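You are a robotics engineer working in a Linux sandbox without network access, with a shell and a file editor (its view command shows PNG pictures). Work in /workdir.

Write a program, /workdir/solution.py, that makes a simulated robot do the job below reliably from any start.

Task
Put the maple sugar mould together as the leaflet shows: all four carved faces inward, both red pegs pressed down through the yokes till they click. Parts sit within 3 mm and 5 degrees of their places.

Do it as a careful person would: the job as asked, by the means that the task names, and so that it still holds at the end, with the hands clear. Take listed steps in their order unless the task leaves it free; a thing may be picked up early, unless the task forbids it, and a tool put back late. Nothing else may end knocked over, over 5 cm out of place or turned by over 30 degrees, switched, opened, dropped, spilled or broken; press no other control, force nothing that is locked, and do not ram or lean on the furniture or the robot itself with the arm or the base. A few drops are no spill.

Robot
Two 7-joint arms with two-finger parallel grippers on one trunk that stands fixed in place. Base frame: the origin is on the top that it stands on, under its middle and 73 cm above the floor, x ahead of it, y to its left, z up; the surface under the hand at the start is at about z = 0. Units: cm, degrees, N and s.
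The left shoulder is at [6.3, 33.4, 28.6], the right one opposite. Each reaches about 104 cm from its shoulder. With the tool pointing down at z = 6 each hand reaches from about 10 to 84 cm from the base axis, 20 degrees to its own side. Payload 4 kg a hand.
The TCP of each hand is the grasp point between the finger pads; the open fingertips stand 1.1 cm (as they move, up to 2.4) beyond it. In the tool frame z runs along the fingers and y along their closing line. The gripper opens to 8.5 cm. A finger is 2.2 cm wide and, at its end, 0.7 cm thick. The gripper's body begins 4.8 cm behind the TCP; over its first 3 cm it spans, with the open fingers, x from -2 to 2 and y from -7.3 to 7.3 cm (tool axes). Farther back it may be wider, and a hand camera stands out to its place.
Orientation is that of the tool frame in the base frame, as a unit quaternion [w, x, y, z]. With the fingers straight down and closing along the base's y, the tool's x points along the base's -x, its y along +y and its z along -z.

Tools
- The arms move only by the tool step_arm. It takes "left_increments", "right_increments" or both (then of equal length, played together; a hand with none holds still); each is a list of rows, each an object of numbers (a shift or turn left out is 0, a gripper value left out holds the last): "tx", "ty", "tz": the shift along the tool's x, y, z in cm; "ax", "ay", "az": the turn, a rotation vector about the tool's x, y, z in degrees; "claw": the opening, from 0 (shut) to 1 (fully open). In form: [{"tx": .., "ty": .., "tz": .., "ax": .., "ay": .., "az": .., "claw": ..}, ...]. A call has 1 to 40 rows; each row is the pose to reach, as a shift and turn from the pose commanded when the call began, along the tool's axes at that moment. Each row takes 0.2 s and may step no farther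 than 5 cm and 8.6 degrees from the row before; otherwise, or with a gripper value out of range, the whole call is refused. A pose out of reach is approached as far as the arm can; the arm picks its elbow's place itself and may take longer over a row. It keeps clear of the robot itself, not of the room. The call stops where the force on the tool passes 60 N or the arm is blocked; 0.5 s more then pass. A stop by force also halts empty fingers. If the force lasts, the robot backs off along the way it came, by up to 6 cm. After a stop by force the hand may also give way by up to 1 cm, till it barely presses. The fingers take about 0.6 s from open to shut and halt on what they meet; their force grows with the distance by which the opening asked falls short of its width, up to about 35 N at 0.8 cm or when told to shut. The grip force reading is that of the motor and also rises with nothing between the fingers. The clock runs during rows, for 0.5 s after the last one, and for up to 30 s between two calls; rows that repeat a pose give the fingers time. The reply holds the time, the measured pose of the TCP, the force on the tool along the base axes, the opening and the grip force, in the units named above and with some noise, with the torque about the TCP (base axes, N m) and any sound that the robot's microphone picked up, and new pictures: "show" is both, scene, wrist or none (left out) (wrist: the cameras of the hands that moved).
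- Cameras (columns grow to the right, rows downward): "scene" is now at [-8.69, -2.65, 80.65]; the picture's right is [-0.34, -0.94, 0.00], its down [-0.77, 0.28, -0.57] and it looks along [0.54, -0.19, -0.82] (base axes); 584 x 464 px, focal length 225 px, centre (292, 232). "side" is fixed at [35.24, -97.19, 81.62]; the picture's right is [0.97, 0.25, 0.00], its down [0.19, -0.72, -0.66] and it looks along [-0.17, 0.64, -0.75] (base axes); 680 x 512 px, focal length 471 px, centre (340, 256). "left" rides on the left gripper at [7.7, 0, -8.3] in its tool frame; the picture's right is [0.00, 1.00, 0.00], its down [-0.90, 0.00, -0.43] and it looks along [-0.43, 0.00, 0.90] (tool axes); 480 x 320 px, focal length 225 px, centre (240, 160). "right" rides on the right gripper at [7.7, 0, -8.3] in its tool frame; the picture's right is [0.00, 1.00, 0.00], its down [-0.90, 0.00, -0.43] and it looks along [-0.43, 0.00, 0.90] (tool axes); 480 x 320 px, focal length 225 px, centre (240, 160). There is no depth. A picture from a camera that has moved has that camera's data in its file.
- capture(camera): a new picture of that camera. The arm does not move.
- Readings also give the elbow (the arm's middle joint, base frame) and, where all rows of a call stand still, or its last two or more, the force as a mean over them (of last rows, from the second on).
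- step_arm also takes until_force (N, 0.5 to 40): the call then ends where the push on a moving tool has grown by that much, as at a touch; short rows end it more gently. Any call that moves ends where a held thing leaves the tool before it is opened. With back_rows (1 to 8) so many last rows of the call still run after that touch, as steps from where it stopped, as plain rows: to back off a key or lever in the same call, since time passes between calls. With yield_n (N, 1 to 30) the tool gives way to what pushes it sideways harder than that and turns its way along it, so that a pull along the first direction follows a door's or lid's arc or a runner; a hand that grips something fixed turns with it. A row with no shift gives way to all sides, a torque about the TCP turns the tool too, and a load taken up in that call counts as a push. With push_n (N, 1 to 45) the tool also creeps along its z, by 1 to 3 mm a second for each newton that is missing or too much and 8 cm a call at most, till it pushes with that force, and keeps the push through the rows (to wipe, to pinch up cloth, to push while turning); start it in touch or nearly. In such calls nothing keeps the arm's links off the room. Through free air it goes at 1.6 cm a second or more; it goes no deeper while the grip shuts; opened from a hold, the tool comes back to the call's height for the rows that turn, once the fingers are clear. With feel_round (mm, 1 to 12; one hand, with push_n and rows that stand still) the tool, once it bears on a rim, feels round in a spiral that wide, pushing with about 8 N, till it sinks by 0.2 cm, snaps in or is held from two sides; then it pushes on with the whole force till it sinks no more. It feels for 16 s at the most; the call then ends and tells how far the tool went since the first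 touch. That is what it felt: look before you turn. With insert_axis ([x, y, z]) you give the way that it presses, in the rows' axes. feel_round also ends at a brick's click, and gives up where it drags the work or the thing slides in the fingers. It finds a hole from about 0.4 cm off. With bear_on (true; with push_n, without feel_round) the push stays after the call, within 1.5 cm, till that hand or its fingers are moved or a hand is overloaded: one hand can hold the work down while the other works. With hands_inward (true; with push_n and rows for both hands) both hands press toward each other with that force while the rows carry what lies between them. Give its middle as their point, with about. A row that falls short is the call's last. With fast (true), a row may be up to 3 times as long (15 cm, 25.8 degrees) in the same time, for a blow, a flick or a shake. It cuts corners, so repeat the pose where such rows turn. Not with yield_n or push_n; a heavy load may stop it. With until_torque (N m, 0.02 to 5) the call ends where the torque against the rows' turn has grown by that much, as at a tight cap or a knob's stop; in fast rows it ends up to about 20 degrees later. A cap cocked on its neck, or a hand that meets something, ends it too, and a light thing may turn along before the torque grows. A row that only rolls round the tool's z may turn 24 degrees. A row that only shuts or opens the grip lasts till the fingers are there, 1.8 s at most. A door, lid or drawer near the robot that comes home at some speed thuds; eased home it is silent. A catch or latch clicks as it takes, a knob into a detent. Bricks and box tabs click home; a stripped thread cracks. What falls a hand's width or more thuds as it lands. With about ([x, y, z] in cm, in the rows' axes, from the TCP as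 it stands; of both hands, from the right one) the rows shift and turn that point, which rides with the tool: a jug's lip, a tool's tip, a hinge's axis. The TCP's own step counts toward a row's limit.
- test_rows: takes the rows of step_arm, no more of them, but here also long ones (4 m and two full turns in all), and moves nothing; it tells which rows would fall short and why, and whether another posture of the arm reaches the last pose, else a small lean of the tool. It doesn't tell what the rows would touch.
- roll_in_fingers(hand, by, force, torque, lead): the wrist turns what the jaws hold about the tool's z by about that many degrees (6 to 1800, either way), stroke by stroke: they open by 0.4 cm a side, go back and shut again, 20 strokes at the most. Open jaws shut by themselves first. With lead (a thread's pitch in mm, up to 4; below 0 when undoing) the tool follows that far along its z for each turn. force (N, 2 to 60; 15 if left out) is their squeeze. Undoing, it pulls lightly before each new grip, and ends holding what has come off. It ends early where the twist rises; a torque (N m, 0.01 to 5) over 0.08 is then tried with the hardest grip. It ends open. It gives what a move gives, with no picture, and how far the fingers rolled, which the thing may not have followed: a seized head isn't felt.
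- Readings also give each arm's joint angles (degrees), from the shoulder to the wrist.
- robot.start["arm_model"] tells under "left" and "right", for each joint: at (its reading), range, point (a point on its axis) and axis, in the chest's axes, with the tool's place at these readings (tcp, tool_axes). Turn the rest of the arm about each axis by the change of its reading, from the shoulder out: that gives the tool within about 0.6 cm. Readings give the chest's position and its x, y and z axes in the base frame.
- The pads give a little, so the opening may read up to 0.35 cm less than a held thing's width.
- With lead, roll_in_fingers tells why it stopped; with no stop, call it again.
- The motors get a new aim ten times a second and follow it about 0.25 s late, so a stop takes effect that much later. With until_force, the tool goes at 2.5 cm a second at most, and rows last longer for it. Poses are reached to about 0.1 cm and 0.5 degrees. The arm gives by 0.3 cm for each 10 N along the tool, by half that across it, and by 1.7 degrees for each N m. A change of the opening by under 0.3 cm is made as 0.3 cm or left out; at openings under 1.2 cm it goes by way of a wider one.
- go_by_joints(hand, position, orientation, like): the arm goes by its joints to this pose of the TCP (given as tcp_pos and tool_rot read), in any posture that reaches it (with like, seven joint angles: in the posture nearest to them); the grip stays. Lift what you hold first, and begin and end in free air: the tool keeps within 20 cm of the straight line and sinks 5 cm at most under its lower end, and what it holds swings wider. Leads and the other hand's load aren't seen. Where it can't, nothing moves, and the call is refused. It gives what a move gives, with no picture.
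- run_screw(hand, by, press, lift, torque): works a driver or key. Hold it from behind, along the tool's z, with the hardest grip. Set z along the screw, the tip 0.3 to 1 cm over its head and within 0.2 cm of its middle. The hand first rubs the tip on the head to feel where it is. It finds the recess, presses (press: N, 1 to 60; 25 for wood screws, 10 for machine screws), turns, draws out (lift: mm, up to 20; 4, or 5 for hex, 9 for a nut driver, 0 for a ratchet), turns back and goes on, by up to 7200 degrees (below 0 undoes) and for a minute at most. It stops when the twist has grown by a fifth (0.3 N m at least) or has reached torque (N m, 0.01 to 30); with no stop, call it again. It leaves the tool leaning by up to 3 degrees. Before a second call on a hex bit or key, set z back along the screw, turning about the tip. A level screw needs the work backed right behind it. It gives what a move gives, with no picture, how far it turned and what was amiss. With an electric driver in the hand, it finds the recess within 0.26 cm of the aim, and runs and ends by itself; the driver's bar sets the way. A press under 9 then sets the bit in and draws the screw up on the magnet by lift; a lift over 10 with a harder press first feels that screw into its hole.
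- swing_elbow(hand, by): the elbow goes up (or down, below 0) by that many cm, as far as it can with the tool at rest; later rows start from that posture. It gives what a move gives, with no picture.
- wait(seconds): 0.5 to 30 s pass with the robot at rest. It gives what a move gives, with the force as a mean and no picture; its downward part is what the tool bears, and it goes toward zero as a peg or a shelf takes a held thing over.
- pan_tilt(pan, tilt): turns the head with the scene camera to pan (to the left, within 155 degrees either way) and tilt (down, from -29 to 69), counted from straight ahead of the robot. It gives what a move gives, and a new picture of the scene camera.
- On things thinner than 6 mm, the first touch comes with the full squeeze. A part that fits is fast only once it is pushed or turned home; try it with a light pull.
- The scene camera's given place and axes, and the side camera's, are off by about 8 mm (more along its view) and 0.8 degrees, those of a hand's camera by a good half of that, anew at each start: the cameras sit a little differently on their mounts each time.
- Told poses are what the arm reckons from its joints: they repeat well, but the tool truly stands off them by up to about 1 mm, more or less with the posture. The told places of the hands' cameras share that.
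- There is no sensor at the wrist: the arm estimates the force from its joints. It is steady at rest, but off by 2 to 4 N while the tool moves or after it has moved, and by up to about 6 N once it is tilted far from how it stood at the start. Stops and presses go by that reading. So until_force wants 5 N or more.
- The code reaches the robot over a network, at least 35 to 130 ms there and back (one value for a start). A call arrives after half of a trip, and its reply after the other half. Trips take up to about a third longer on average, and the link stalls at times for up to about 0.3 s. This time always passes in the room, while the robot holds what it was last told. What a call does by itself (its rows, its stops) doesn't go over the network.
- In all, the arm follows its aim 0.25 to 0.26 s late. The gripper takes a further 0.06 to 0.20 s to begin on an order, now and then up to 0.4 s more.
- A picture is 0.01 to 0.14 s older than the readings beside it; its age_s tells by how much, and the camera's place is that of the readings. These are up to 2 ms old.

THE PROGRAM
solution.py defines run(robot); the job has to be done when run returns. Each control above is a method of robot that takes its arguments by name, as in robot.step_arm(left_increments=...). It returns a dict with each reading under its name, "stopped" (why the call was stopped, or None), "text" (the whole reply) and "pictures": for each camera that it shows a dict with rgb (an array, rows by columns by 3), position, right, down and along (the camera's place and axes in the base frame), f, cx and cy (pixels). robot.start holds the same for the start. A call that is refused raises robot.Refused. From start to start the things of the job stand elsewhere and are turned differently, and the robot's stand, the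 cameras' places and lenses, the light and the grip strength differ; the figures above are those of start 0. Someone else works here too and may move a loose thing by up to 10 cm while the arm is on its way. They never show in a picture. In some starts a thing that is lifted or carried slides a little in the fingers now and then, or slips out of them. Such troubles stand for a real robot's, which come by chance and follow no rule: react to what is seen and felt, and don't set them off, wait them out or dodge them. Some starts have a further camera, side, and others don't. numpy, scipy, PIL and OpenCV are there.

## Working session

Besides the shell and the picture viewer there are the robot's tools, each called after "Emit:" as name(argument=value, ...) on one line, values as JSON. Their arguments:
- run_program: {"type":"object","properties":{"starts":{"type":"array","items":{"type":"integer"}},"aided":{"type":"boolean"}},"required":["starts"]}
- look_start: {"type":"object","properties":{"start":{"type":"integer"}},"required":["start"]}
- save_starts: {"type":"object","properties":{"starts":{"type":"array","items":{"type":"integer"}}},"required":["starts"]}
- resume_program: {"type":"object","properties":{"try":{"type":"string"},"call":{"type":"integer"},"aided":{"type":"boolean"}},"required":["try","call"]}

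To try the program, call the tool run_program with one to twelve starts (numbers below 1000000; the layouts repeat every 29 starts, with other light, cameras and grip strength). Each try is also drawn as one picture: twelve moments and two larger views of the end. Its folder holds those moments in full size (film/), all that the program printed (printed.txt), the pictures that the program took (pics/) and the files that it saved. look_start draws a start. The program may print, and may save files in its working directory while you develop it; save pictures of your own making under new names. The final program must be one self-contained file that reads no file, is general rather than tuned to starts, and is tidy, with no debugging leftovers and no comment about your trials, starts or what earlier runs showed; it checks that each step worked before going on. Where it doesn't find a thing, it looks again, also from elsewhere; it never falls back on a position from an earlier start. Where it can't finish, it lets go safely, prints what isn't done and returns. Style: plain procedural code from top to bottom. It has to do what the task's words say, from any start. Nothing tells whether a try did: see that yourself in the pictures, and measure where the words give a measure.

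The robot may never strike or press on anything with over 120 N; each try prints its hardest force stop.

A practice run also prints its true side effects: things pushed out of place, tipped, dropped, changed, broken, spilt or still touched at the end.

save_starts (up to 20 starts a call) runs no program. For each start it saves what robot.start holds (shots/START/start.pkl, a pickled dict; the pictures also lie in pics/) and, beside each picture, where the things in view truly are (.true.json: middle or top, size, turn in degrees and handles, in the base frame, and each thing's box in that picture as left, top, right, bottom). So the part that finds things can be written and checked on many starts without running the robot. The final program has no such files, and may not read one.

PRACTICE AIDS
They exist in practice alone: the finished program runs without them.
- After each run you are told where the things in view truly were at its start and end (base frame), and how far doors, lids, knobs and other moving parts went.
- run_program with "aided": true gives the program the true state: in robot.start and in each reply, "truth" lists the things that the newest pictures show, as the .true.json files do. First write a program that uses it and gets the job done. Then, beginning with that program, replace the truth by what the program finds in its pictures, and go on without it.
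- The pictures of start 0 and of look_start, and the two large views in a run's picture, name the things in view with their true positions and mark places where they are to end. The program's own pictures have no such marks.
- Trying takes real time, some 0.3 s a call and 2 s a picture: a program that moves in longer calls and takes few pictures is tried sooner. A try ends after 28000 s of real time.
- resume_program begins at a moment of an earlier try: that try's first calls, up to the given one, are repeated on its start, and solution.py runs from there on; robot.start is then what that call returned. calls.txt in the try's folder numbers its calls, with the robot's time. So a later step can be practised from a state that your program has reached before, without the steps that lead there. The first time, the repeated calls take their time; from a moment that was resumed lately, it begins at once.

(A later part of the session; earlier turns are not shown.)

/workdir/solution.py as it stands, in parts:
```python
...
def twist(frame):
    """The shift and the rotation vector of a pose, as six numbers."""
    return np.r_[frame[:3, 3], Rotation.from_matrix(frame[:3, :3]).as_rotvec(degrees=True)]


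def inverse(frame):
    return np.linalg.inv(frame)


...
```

```bash
cd /workdir && cat dev/meas.py; cat dev/e3.py; cat dev/tile.py; cat dev/fake.py
```

```text
import numpy as np, cv2, pickle, sys
from scipy.spatial.transform import Rotation as Rot
np.set_printoptions(precision=3,suppress=True,linewidth=160)
G0=dict(bx=11,by=5.5,gx=10.05,gi=2.61,go=4.18,gz=1.3,hx=7.5,hr=.45,
 sx=10,sy=.75,sz=6.6,n0=6.45,n1=8.55,nz=5.6,d0=4.25,d1=5.75,dy=.25,
 ex=3.1,ey=.7,ez=7.8,etx=1.6,esz=6.0,
 yx=1.,yy=5.6,yz=3.,m0=2.6,m1=4.2,mz=.8,yr=.45,
 px=4.5,py=2.2,pz=3.2)
def loop(P): return [(P[i],P[(i+1)%len(P)]) for i in range(len(P))]
def rect(x0,x1,y0,y1,z): return loop([(x0,y0,z),(x1,y0,z),(x1,y1,z),(x0,y1,z)])
def circ(x,y,z,r,n=16): return loop([(x+r*np.cos(a)*1.013,y+r*np.sin(a)*1.013,z) for a in np.arange(n)*2*np.pi/n])
def box(x0,x1,y0,y1,z0,z1): return np.array([[1,0,0,x1],[-1,0,0,-x0],[0,1,0,y1],[0,-1,0,-y0],[0,0,1,z1],[0,0,-1,-z0]],float)
def model(k,g):
    globals().update(g)
    if k=='base':
        E=rect(-bx,bx,-by,by,2.2)+rect(-gx,gx,gi,go,2.2)+rect(-gx,gx,-go,-gi,2.2)+circ(hx,0,2.2,hr)+circ(-hx,0,2.2,hr)+rect(-gx,gx,gi,go,gz)+rect(-gx,gx,-go,-gi,gz)+rect(-bx,bx,-by,by,0)
        S=[box(-bx,bx,-by,by,0,gz),box(-bx,bx,-gi,gi,0,2.2),box(-bx,bx,go,by,0,2.2),box(-bx,bx,-by,-go,0,2.2),box(gx,bx,-by,by,0,2.2),box(-bx,-gx,-by,by,0,2.2)]
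    if k=='side':
        E=loop([(-n0,sy,sz),(n0,sy,sz),(n0,-sy,sz),(d1,-sy,sz),(d1,-dy,sz),(d0,-dy,sz),(d0,-sy,sz),(-d0,-sy,sz),(-d0,-dy,sz),(-d1,-dy,sz),(-d1,-sy,sz),(-n0,-sy,sz)])
        S=[box(-d0,d0,-sy,sy,0,sz),box(-n0,n0,-dy,sy,0,sz)]
        for s in (1,-1):
            E+=rect(s*n1,s*sx,-sy,sy,sz)+rect(s*n0,s*n1,-sy,sy,nz)+[((s*sx,y,.3),(s*sx,y,sz)) for y in (sy,-sy)]+[((s*x,-sy,.3),(s*x,-sy,sz)) for x in (d0,d1)]+[((s*x,y,nz),(s*x,y,sz)) for x in (n0,n1) for y in (sy,-sy)]
            S+=[box(*sorted((s*a,s*b)),-sy,sy,0,z) for a,b,z in ((d1,n0,sz),(d1,sx,nz),(n1,sx,sz))]
    if k=='end':
        pr=[(-ex,0.2),(-ex,esz),(-etx,ez),(etx,ez),(ex,esz),(ex,0.2)]
        E=[((a[0],y,a[1]),(b[0],y,b[1])) for y in (ey,-ey) for a,b in zip(pr,pr[1:])]+[((x,-ey,z),(x,ey,z)) for x,z in pr[1:-1]]
        n=np.array([ez-esz,0,ex-etx]);n/=np.linalg.norm(n); d=n@[ex,0,esz]
        S=[np.r_[box(-ex,ex,-ey,ey,0,ez),[[n[0],0,n[2],d],[-n[0],0,n[2],d]]]]
    if k=='yoke':
        pr=[(-yy,0),(-yy,yz),(yy,yz),(yy,0),(m1,0),(m1,mz),(m0,mz),(m0,0),(-m0,0),(-m0,mz),(-m1,mz),(-m1,0)]
        E=sum([loop([(x,y,z) for y,z in pr]) for x in (yx,-yx)],[])+[((-yx,y,yz),(yx,y,yz)) for y in (yy,-yy)]+circ(0,0,yz,yr)
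        S=[box(-yx,yx,-yy,yy,mz,yz),box(-yx,yx,-m0,m0,0,yz),box(-yx,yx,m1,yy,0,yz),box(-yx,yx,-yy,-m1,0,yz)]
    if k=='block':
        E=rect(-px,px,-py,py,pz); S=[box(-px,px,-py,py,0,pz)]
    return np.array(E,float),S
def sample(k,g):
    E0,_=model(k,G0);E,S=model(k,g)
    P=[];D=[];I=[]
    for i,(e0,e) in enumerate(zip(E0,E)):
        L=np.linalg.norm(e0[1]-e0[0]); n=max(1,int(L/.3)); t=(np.arange(n)+1)/(n+1)
        P.append(e[0]+t[:,None]*(e[1]-e[0])); D.append(np.tile((e[1]-e[0])/np.linalg.norm(e[1]-e[0]),(n,1)));I+= [i]*n
    return np.concatenate(P),np.concatenate(D),S,np.array(I)
def T(p,rv):
    M=np.eye(4);M[:3,:3]=Rot.from_rotvec(rv).as_matrix();M[:3,3]=p;return M
def hidden(X,c,S,M,eps=.02):
    Xl=(X-M[:3,3])@M[:3,:3]; cl=(c-M[:3,3])@M[:3,:3]; out=np.zeros(len(X),bool)
    for s in S:
        a=Xl@s[:,:3].T-s[:,3]+eps; b=(cl-Xl)@s[:,:3].T; b[np.abs(b)<1e-9]=1e-9; t=-a/b
        out|=np.maximum(np.where(b<0,t,0).max(1),0)<np.where(b>0,t,1).min(1)
    return out
pics=pickle.load(open('runs/004_start13/pics.pkl','rb'))
V=[]
for h,p,pos,rot,q in pics:
    M=np.eye(4);M[:3,:3]=Rot.from_matrix(np.c_[p['right'],p['down'],p['along']]).as_matrix();M[:3,3]=p['position']
    im=p['rgb'].astype(np.float32); dark=(im.max(2)<75)&(im.max(2)-im.min(2)<14)
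    dark=cv2.morphologyEx(dark.astype(np.uint8),cv2.MORPH_OPEN,np.ones((5,5)))
    V.append(dict(h=h,M=M,im=cv2.GaussianBlur(im,(0,0),.5),mask=cv2.dilate(dark,np.ones((21,21))),f=p['f'],rgb=p['rgb'],d=np.eye(4)))
ALL=V
V=[v for v in V if v['M'][2,3]<32 and v['M'][2,2]<-.6]
B=[('base',26.7,11.3,-13),('side',27.8,34.8,-98),('side',38.1,39.9,-79),('end',24.9,-6.2,-78),('end',24.4,-22.6,-82),('yoke',35.7,-38.6,13),('block',30.1,-22,-102)]
P=[T([x,y,0],[0,0,np.radians(a)]) for k,x,y,a in B]
C={'left':np.eye(4),'right':np.eye(4)}
g=dict(G0); keys=list(g); DIST=[0.]
def cam(v): return v['M']@v['d']@C[v['h']]
def run(rng,free,pv):
    nb=len(B); N=12+6*len(V)+6*nb+len(keys)+1; H=np.zeros((N,N)); b=np.zeros(N); res=[]
    SM={k:sample(k,g) for k in set(x[0] for x in B)}
    dP={k:np.stack([(sample(k,{**g,q:g[q]+.01})[0]-SM[k][0])/.01 for q in keys],1) for k in SM} if free else None
    for vi,v in enumerate(V):
        M=cam(v);R=M[:3,:3];c=M[:3,3];f=v['f'];v['dbg']=[]
        for bi,(k,*_) in enumerate(B):
            Pl,Dl,S,I=SM[k];X=Pl@P[bi][:3,:3].T+P[bi][:3,3];Xc=(X-c)@R;Dc=Dl@P[bi][:3,:3].T@R
            u=Xc[:,:2]/Xc[:,2:]*f+[239.5,159.5]
            ok=(Xc[:,2]>3)&(u[:,0]>8)&(u[:,0]<471)&(u[:,1]>8)&(u[:,1]<311)
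            ok[ok]=v['mask'][u[ok,1].astype(int),u[ok,0].astype(int)]==0
            for bj in range(nb):
                if ok.any(): ok[ok]=~hidden(X[ok],c,SM[B[bj][0]][2],P[bj])
            if ok.sum()<10: continue
            X,Xc,Dc,u=X[ok],Xc[ok],Dc[ok],u[ok]
            t=Dc[:,:2]-Xc[:,:2]/Xc[:,2:]*Dc[:,2:];t/=np.linalg.norm(t,axis=1,keepdims=True);n=np.c_[-t[:,1],t[:,0]]
            s=np.arange(-rng-1,rng+1.01,.5)
            pr=sum(cv2.remap(v['im'],*[(u[:,None,a]+s*n[:,None,a]+o*t[:,None,a]).astype(np.float32) for a in (0,1)],cv2.INTER_CUBIC) for o in (-1,0,1))/3
            gr=np.linalg.norm(pr[:,2:]-pr[:,:-2],axis=2);ss=s[1:-1]
            pk=(gr[:,1:-1]>=gr[:,2:])&(gr[:,1:-1]>=gr[:,:-2])
            sc=pk*np.minimum(gr[:,1:-1],40)*np.exp(-.5*(ss[1:-1]/(rng*.7))**2);j=sc.argmax(1)+1;a=np.arange(len(j))
            g0,g1,g2=gr[a,j-1],gr[a,j],gr[a,j+1];r=ss[j]+.25*(g0-g2)/np.minimum(g0-2*g1+g2,-1e-6)
            w=(sc.max(1)>0)*np.clip((g1-6)/25,0,1)/(1+(r/(rng*.25))**2)/.5**2/4
            gc=np.c_[n,-(n*Xc[:,:2]).sum(1)/Xc[:,2]]*f/Xc[:,2:];Gw=gc@R.T
            J=np.zeros((len(r),N));jc=-np.c_[gc,np.cross(Xc,gc)]
            o=0 if v['h']=='left' else 6;J[:,o:o+6]=jc;J[:,12+6*vi:18+6*vi]=jc
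            o=12+6*len(V)+6*bi;J[:,o:o+6]=np.c_[Gw,np.cross(X-P[bi][:3,3],Gw)]
            if free: J[:,-len(keys)-1:-1]=np.einsum('nkj,nj->nk',dP[k][ok],Gw@P[bi][:3,:3])
            xy=Xc[:,:2]/Xc[:,2:]; J[:,-1]=f*(n*xy).sum(1)*(xy**2).sum(1)
            w[np.abs(r)>rng+1]=0; r=np.clip(r,-20,20)
            H+=J.T@(J*w[:,None]);b+=J.T@(w*r);res+=list(r[w>.02]);v['dbg'].append((u,u+n*r[:,None],w))
    tw=lambda M:np.r_[M[:3,3],Rot.from_matrix(M[:3,:3]).as_rotvec()]
    sg=np.r_[np.tile([.5]*3+[.01]*3,2),np.tile([pv]*3+[pv/50]*3,len(V)),np.tile([.1,.1,1e-4,1e-5,1e-5,.02],nb),[(.002 if q in('bx','by','sz','ez','yz','sx') else .3) if free else 1e-5 for q in keys],.1]
    x0=np.r_[tw(C['left']),tw(C['right']),np.concatenate([tw(v['d']) for v in V]),np.zeros(6*nb),[g[q]-G0[q] if free else 0 for q in keys],0]
    if not free: sg[-1]=1e-6
    A=H+np.diag(1/sg**2);x=np.linalg.solve(A,b-x0/sg**2)
    C['left']=C['left']@T(x[:3],x[3:6]);C['right']=C['right']@T(x[6:9],x[9:12])
    for i,v in enumerate(V): v['d']=v['d']@T(x[12+6*i:15+6*i],x[15+6*i:18+6*i])
    for i in range(nb):
        o=12+6*len(V)+6*i;P[i][:3,3]+=x[o:o+3];P[i][:3,:3]=Rot.from_rotvec(x[o+3:o+6]).as_matrix()@P[i][:3,:3]
    for i,q in enumerate(keys): g[q]+=x[N-1-len(keys)+i]
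    print(rng,len(res),'mad',np.median(np.abs(res)).round(3),'k1',x[-1].round(4),tw(C['left']),tw(C['right']))
    return np.sqrt(np.diag(np.linalg.inv(A)))
for rng in (12,12,10,8,8,6,6,4,4): run(rng,False,.01)
for rng in (4,4,3,3,3,2,2,2,2,1.5,1.5,1.5): sd=run(rng,True,.06)
print({q:round(float(g[q]),3) for q in keys})
for (k,*t),M in zip(B,P): print(k,t,M[:2,3],np.degrees(np.arctan2(M[1,0],M[0,0])).round(2))
for i,v in enumerate(V):
    print(i,v['h'],(cam(v)[:3,3]-(v['M']@C[v['h']])[:3,3]),np.degrees(v['M'][:3,:3]@Rot.from_matrix(v['d'][:3,:3]).as_rotvec()))
    im=cv2.resize(v['rgb'][:,:,::-1],None,fx=3,fy=3,interpolation=cv2.INTER_CUBIC)
    for u,m,w in v['dbg']:
        for a in u: cv2.circle(im,tuple(((a+.5)*3-.5).round().astype(int).tolist()),1,(0,255,0),-1)
    cv2.imwrite(f'/tmp/v{i}.png',im)
pickle.dump(([(cam(v),v['rgb'],v['f'],v['h']) for v in ALL],P,[v['M'] for v in ALL]),open('dev/meas.pkl','wb'))
SHAPES={}
import pickle,time
np.set_printoptions(precision=3,suppress=True,linewidth=160)
SURVEY=[(36,10,0,15),(16,10,20,0),(26,20,90,0),(30,10,180,-5),(34,48,180,-5),(22,8,-90,-5),(26,50,-90,-12),(34,42,-15,12)]
def run(robot):
    STATE.update(robot=robot,reading=robot.start,things=[],wall=58.)
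    read_arm_models(robot.start)
    V=[]
    def snap(h,p): V.append(dict(hand=h,pic=p,tool=tool_pose(h),width=width(h),joints={k:joints(k) for k in HANDS}))
    for h in HANDS: snap(h,robot.start['pictures'][h])
    for h in HANDS:
        t=tool_pose(h); move(h,raised(t,max(0,35-t[2,3])))
    def at(h,x,y,yaw,tilt):
        s=1 if h=='left' else -1
        t0=time.time(); s0=STATE['reading']['time']
        ok=go_to(h,pointing_down((x,s*y,35),s*yaw,tilt))
        (h,x,y,yaw,ok,joints(h),round(time.time()-t0,1),round(STATE['reading']['time']-s0,1))
        return ok
    at('right',30,50,0,0)
    for h in HANDS:
        for v in SURVEY:
            if at(h,*v):
                t0=time.time(); snap(h,call('capture',camera=h)['pictures'][h])
        at(h,30,50,-15,0)
    pickle.dump((V,{k:v for k,v in robot.start.items() if k!='pictures'}),open('survey.pkl','wb'))
    h='left'
    L=[]
    tgt=pointing_down((30,25,30),-70)
    go_to(h,tgt)
    def rec(tag): L.append((tag,twist(inverse(tgt)@tool_pose(h)),joints(h)))
    for i in range(4): call('wait',seconds=1.0); rec('wait')
    for k,d in (('ty',.03),('tx',.03),('az',.12)):
        for sg in (1,-1):
            for i in range(7): step(h,[{k:d*sg}]); rec(k+str(sg))
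    for i in range(10): step(h,[{'tz':.2}]); rec('tz')
    for i in range(4): step(h,[{'tz':-1}]); rec('up');step(h,[{'tz':.5},{'tz':1},{'tz':1}]); rec('dn')
    open('log.txt','w').write('\n'.join(f'{a} {b.round(2)} {c}' for a,b,c in L))
import sys,cv2,numpy as np
# tile.py out scale cols [rot] files...
out=sys.argv[1]; sc=float(sys.argv[2]); cols=int(sys.argv[3]); fs=sys.argv[4:]
rot=False
if fs[0]=='rot': rot=True; fs=fs[1:]
ims=[]
for f in fs:
    im=cv2.imread(f)
    if rot: im=im[::-1,::-1]
    im=cv2.resize(im,None,fx=sc,fy=sc,interpolation=cv2.INTER_CUBIC if sc>1 else cv2.INTER_AREA)
    cv2.putText(im,f.split('/')[-1][:-4],(5,18),0,0.55,(0,255,255),1)
    ims.append(im)
H=max(i.shape[0] for i in ims);W=max(i.shape[1] for i in ims)
ims=[cv2.copyMakeBorder(i,0,H-i.shape[0],0,W-i.shape[1],0) for i in ims]
while len(ims)%cols: ims.append(ims[0]*0)
cv2.imwrite(out,np.vstack([np.hstack(ims[i:i+cols]) for i in range(0,len(ims),cols)]))
import pickle,numpy as np,sys
sys.path.insert(0,'.')
import solution as S
from scipy.spatial.transform import Rotation
class R:
    class Refused(Exception): pass
    def __init__(s,n): s.start=pickle.load(open(f'shots/{n}/start.pkl','rb')); s.r=dict(s.start)
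    def put(s,h,q):
        T=S.forward(h,q)[0][0]; s.r=dict(s.r); s.r[h+'_joint angles']=list(np.round(q,1)); s.r[h+'_tcp_pos']=T[:3,3]; s.r[h+'_tool_rot']=np.roll(Rotation.from_matrix(T[:3,:3]).as_quat(),1); return s.r
    def go_by_joints(s,hand,position,orientation,like): return s.put(hand,np.array(like))
    def capture(s,camera): return {'pictures':s.start['pictures']}
    def step_arm(s,**k):
        for h in S.HANDS:
            if h+'_increments' in k:
                T0=S.tool_pose(h);q=S.joints(h)
                for r in k[h+'_increments']:
                    q=S.follow(h,q,T0@S.pose([r.get(a,0) for a in('tx','ty','tz')],[r.get(a,0) for a in('ax','ay','az')]))[0][0]
                s.put(h,q)
        return s.r
if __name__=='__main__': S.run(R(int(sys.argv[1])))
```

View /workdir/start0/pics/000_side.png

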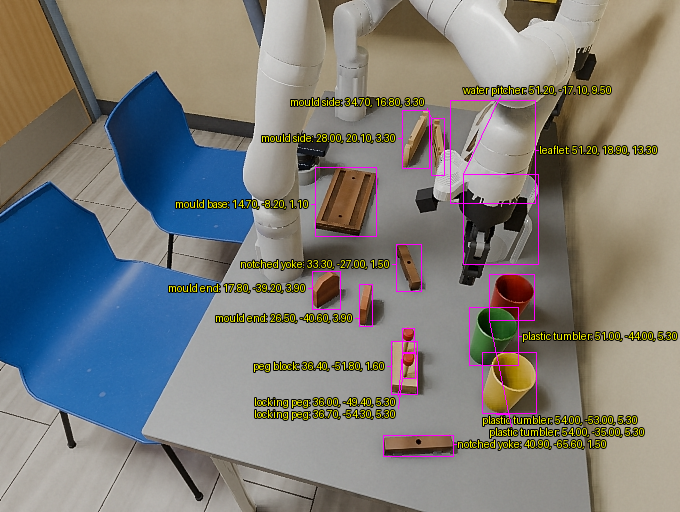

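```bash
cd /workdir && ls runs/005_start1 runs/005_start1/pics | head -50; python3 dev/tile.py dev/m1.png 1 3 rot $(ls runs/005_start25/pics/*left.png runs/005_start25/pics/*right.png | head -18); cat shots/25/pics/000_scene.true.json | head -c 2500
```

```text
runs/005_start1:
calls.txt
film
film.png
pics
printed.txt
solution.py
survey.pkl

runs/005_start1/pics:
000_left.json
000_left.png
000_right.json
000_right.png
000_scene.json
000_scene.png
000_side.json
000_side.png
006_left.json
006_left.png
009_left.json
009_left.png
011_left.json
011_left.png
014_left.json
014_left.png
016_left.json
016_left.png
019_left.json
019_left.png
022_left.json
022_left.png
024_left.json
024_left.png
029_right.json
029_right.png
031_right.json
031_right.png
034_right.json
034_right.png
037_right.json
037_right.png
039_right.json
039_right.png
042_right.json
042_right.png
045_right.json
045_right.png
047_right.json
047_right.png
{"time_s": 0.0, "things": [{"name": "mould base", "centre": [33.4, 11.5, 1.1], "size": [22.0, 11.0, 2.2], "yaw": -93.0, "tilt": 0, "foot_top_z": [0.0, 2.2], "box": [311, 244, 383, 294]}, {"name": "mould side", "centre": [14.3, 26.4, 3.3], "size": [20.0, 1.5, 6.6], "yaw": -99.0, "tilt": 0, "foot_top_z": [0.0, 6.6], "box": [258, 207, 297, 256]}, {"name": "mould end", "centre": [34.6, -18.7, 3.9], "size": [6.2, 1.4, 7.8], "yaw": -63.0, "tilt": 0, "foot_top_z": [0.0, 7.8], "box": [321, 289, 340, 343]}, {"name": "notched yoke", "centre": [44.3, -28.2, 1.5], "size": [2.0, 11.2, 3.0], "yaw": -177.0, "tilt": 0, "foot_top_z": [0.0, 3.0], "box": [374, 335, 392, 390]}, {"name": "mould side", "centre": [28.5, 39.2, 3.3], "size": [20.0, 1.5, 6.6], "yaw": -109.0, "tilt": 0, "foot_top_z": [0.0, 6.6], "box": [324, 198, 366, 243]}, {"name": "mould end", "centre": [19.8, -21.5, 3.9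], "size": [6.2, 1.4, 7.8], "yaw": -53.0, "tilt": 0, "foot_top_z": [0.0, 7.8], "box": [231, 287, 251, 341]}, {"name": "notched yoke", "centre": [26.6, -19.5, 1.5], "size": [2.0, 11.2, 3.0], "yaw": 6.0, "tilt": 0, "foot_top_z": [0.0, 3.0], "box": [272, 303, 293, 348]}, {"name": "locking peg", "centre": [36.1, -30.6, 5.3], "size": [2.0, 2.0, 9.5], "yaw": 91.0, "tilt": 0, "foot_top_z": [0.6, 10.1], "box": [320, 308, 334, 354]}, {"name": "locking peg", "centre": [36.2, -35.6, 5.3], "size": [2.0, 2.0, 9.5], "yaw": 91.0, "tilt": 0, "foot_top_z": [0.6, 10.1], "box": [314, 322, 329, 371]}, {"name": "plastic tumbler", "centre": [51.0, -24.0, 5.3], "size": [7.2, 7.2, 10.5], "yaw": 90.0, "tilt": 0, "foot_top_z": [0.0, 10.5], "box": [409, 290, 458, 370]}, {"name": "plastic tumbler", "centre": [54.0, -15.0, 5.3], "size": [7.2, 7.2, 10.5], "yaw": 90.0, "tilt": 0, "foot_top_z": [0.0, 10.5], "box": [431, 271, 476, 319]}, {"name": "plastic tumbler", "centre": [54.0, -33.0, 5.3], "size": [7.2, 7.2, 10.5], "yaw": 90.0, "tilt": 0, "foot_top_z": [0.0, 10.5], "box": [427, 315, 482, 405]}, {"name": "water pitcher", "centre": [51.2, 2.9, 9.5], "size": [17.3, 12.4, 19.0], "yaw": 120.0, "tilt": 0, "foot_top_z": [0.0, 19.0], "handles": [[55.0, -3.6, 11.4]], "box": [401, 189, 468, 294]}, {"name": "peg block", "centre": [36.1, -33.1, 1.6], "size": [9.0, 4.4, 3.2], "yaw": -89.0, "tilt": 0, "foot_top_z": [0.0, 3.2], "box": [303, 345, 343, 398]}, {"name": "leaflet", "centre": [55.9, 41.2, 13.3], "size": [42.0, 19.3, 26.5], "yaw": -90.0, "tilt": 0, "foot_top_z": [0.0, 26.5], "box": [412, 120, 503, 270]}]}
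```

View /workdir/dev/m1.png

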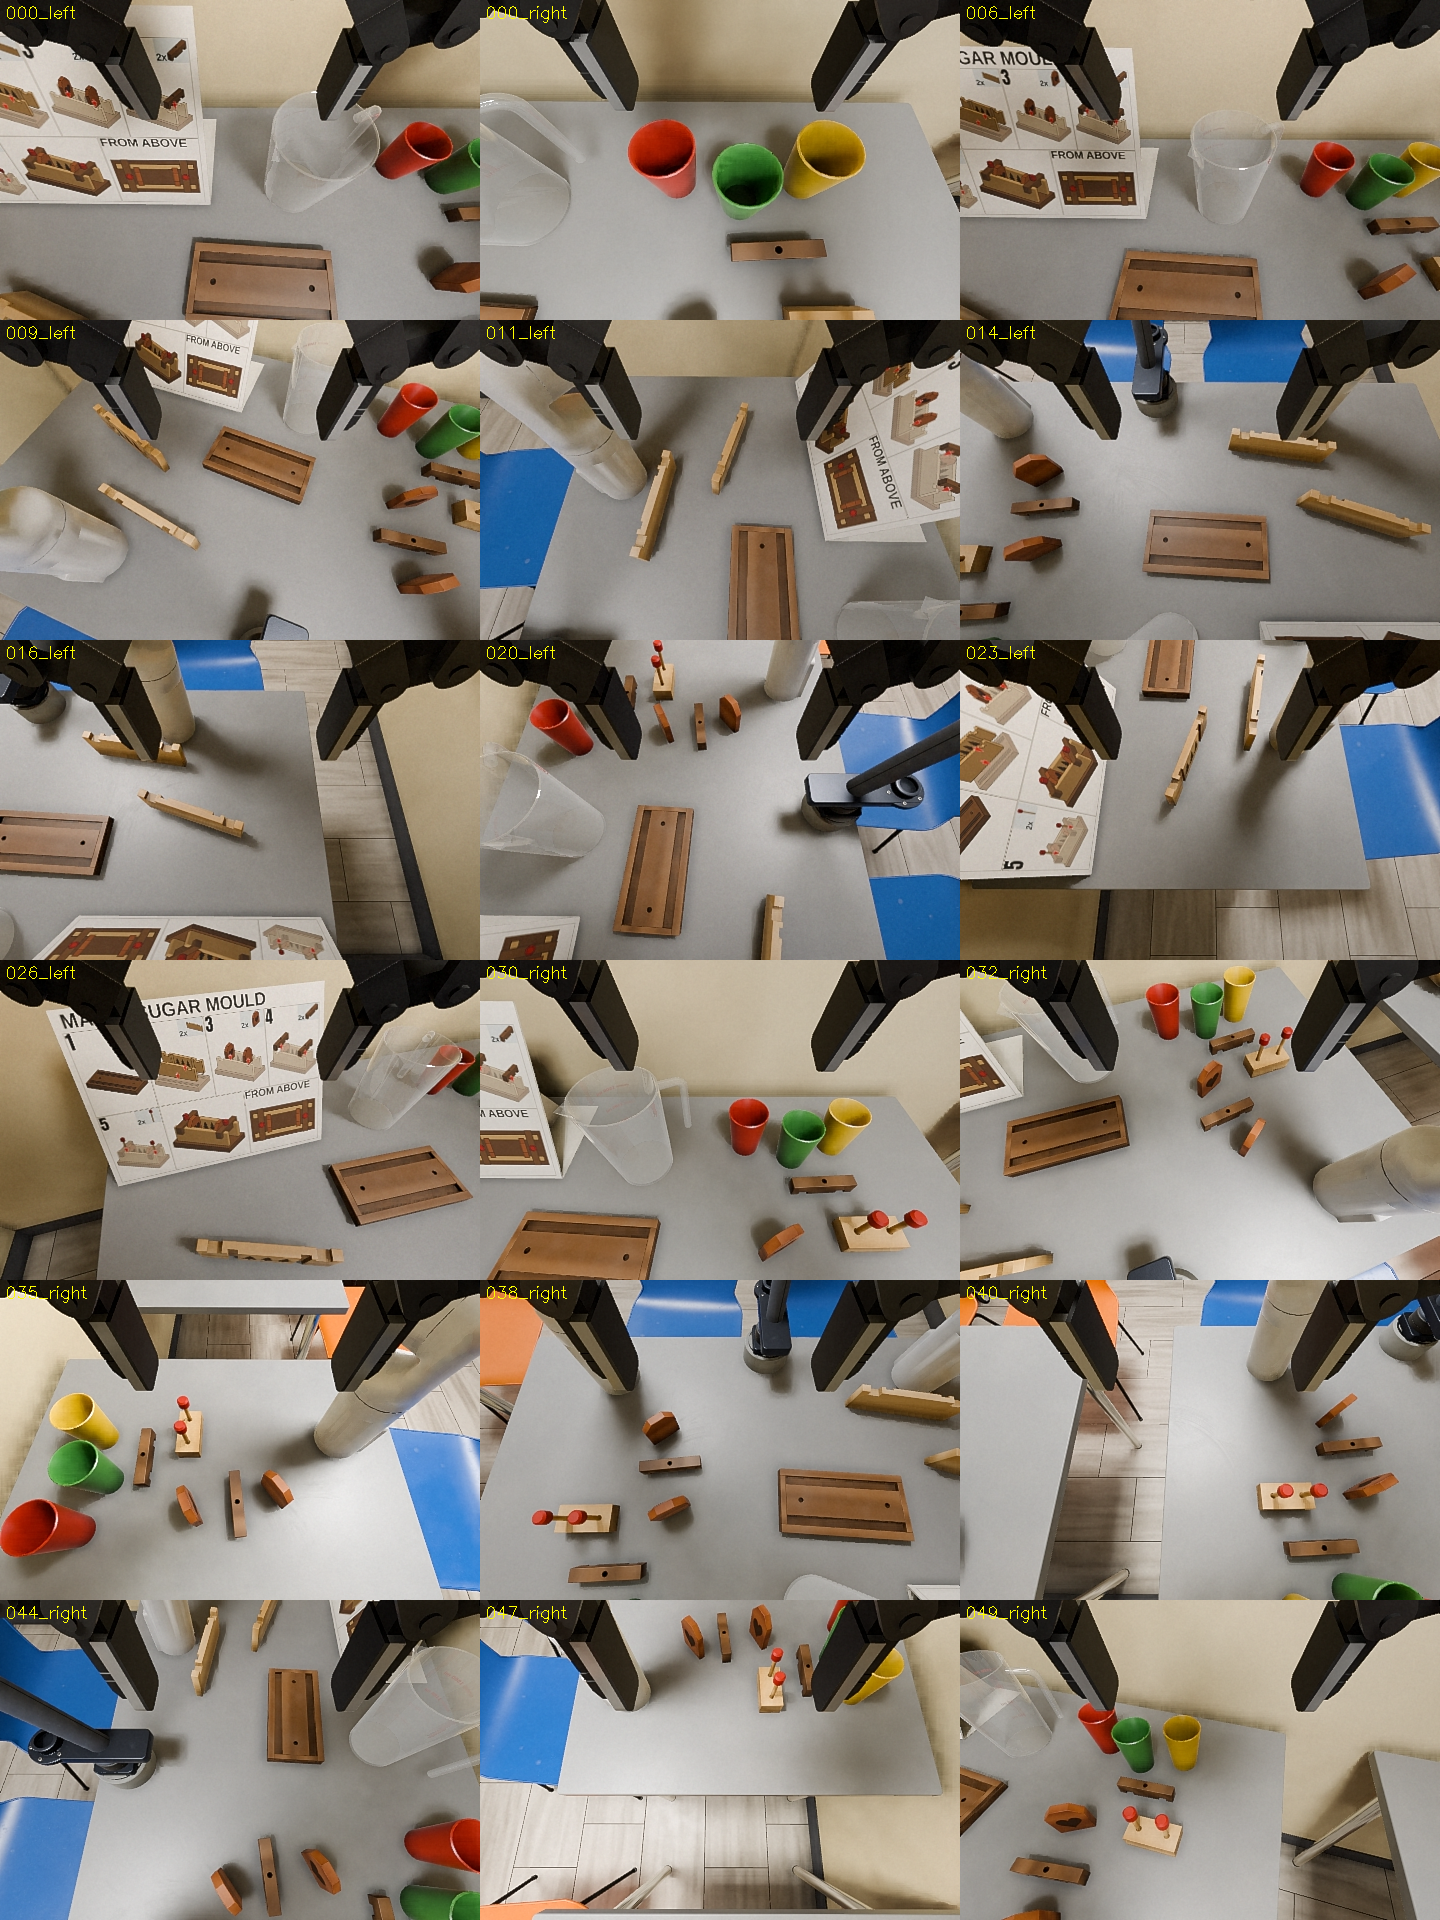

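```bash
cd /workdir && cat > /tmp/a.py <<'E'
import pickle,numpy as np,sys,glob,json
sys.path.insert(0,'.')
import solution as S
np.set_printoptions(precision=3,suppress=True,linewidth=160)
for f in sorted(glob.glob('runs/00[56]*/survey.pkl')):
    V,st=pickle.load(open(f,'rb'))
    for h in S.HANDS:
        T=[]
        for v in V:
            if v['hand']!=h: continue
            p=v['pic'];M=np.eye(4);M[:3,:3]=np.c_[p['right'],p['down'],p['along']];M[:3,3]=p['position']
            T.append(S.twist(S.inverse(v['tool'])@M))
        T=np.array(T);print(f[5:17],h,len(T),T.mean(0),T.std(0).max().round(3),p['f'],p['cx'],p['cy'])
print(p.keys(),p['position'],p['right'])
E
python3 /tmp/a.py
python3 - <<'E'
import pickle,numpy as np,cv2
P=pickle.load(open('/workdir/runs/004_start13/pics.pkl','rb'))
ims=[cv2.putText(np.ascontiguousarray(p[1]['rgb'][::-1,::-1,::-1]),str(i),(5,30),0,1,(0,255,255),2) for i,p in enumerate(P)]
ims+= [ims[0]*0]*(36-len(ims))
cv2.imwrite('/workdir/dev/m2.png',cv2.resize(np.vstack([np.hstack(ims[i:i+6]) for i in range(0,36,6)]),None,fx=.55,fy=.55,interpolation=cv2.INTER_AREA))
E
```

```text
005_start1/s left 9 [  7.688   0.01   -8.338 -19.999 -19.997  88.33 ] 0.055 224.7 240.0 160.0
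005_start1/s right 9 [  7.691   0.001  -8.276 -19.965 -20.004  88.321] 0.078 224.7 240.0 160.0
005_start16/ left 9 [  7.695   0.007  -8.339 -19.991 -19.992  88.396] 0.055 224.7 240.0 160.0
005_start16/ right 9 [  7.686  -0.009  -8.27  -19.973 -20.006  88.389] 0.049 224.7 240.0 160.0
005_start17/ left 9 [  7.673   0.012  -8.343 -20.005 -20.006  88.408] 0.085 224.7 240.0 160.0
005_start17/ right 9 [  7.695  -0.004  -8.265 -19.995 -20.024  88.411] 0.084 224.7 240.0 160.0
005_start2/s left 9 [  7.684   0.001  -8.357 -20.    -19.999  88.368] 0.076 224.7 240.0 160.0
005_start2/s right 9 [  7.693   0.004  -8.253 -19.954 -20.039  88.384] 0.091 224.7 240.0 160.0
005_start25/ left 9 [  7.691  -0.004  -8.356 -19.997 -19.955  88.254] 0.107 224.7 240.0 160.0
005_start25/ right 9 [  7.69   -0.001  -8.256 -19.995 -19.95   88.265] 0.096 224.7 240.0 160.0
005_start9/s left 9 [  7.692  -0.009  -8.349 -20.043 -19.953  88.221] 0.11 224.7 240.0 160.0
005_start9/s right 9 [  7.701  -0.012  -8.263 -20.034 -19.971  88.29 ] 0.119 224.7 240.0 160.0
006_start27/ left 9 [  7.691   0.009  -8.34  -19.999 -19.997  88.39 ] 0.058 224.7 240.0 160.0
006_start27/ right 9 [  7.694   0.003  -8.283 -19.954 -20.024  88.378] 0.065 224.7 240.0 160.0
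006_start4/s left 9 [  7.675   0.009  -8.358 -20.001 -19.98   88.367] 0.062 224.7 240.0 160.0
006_start4/s right 9 [  7.671  -0.003  -8.256 -20.005 -19.986  88.373] 0.063 224.7 240.0 160.0
006_start5/s left 9 [  7.685   0.016  -8.36  -19.966 -19.973  88.408] 0.065 224.7 240.0 160.0
006_start5/s right 9 [  7.689   0.004  -8.264 -19.949 -20.001  88.406] 0.036 224.7 240.0 160.0
006_start8/s left 9 [  7.681  -0.019  -8.356 -19.966 -19.992  88.378] 0.069 224.7 240.0 160.0
006_start8/s right 9 [  7.68   -0.007  -8.251 -20.017 -20.011  88.349] 0.051 224.7 240.0 160.0
dict_keys(['position', 'right', 'down', 'along', 'f', 'cx', 'cy', 'age_s', 'rgb']) [ 25.11 -44.36  41.47] [-0.262  0.965 -0.003]
```

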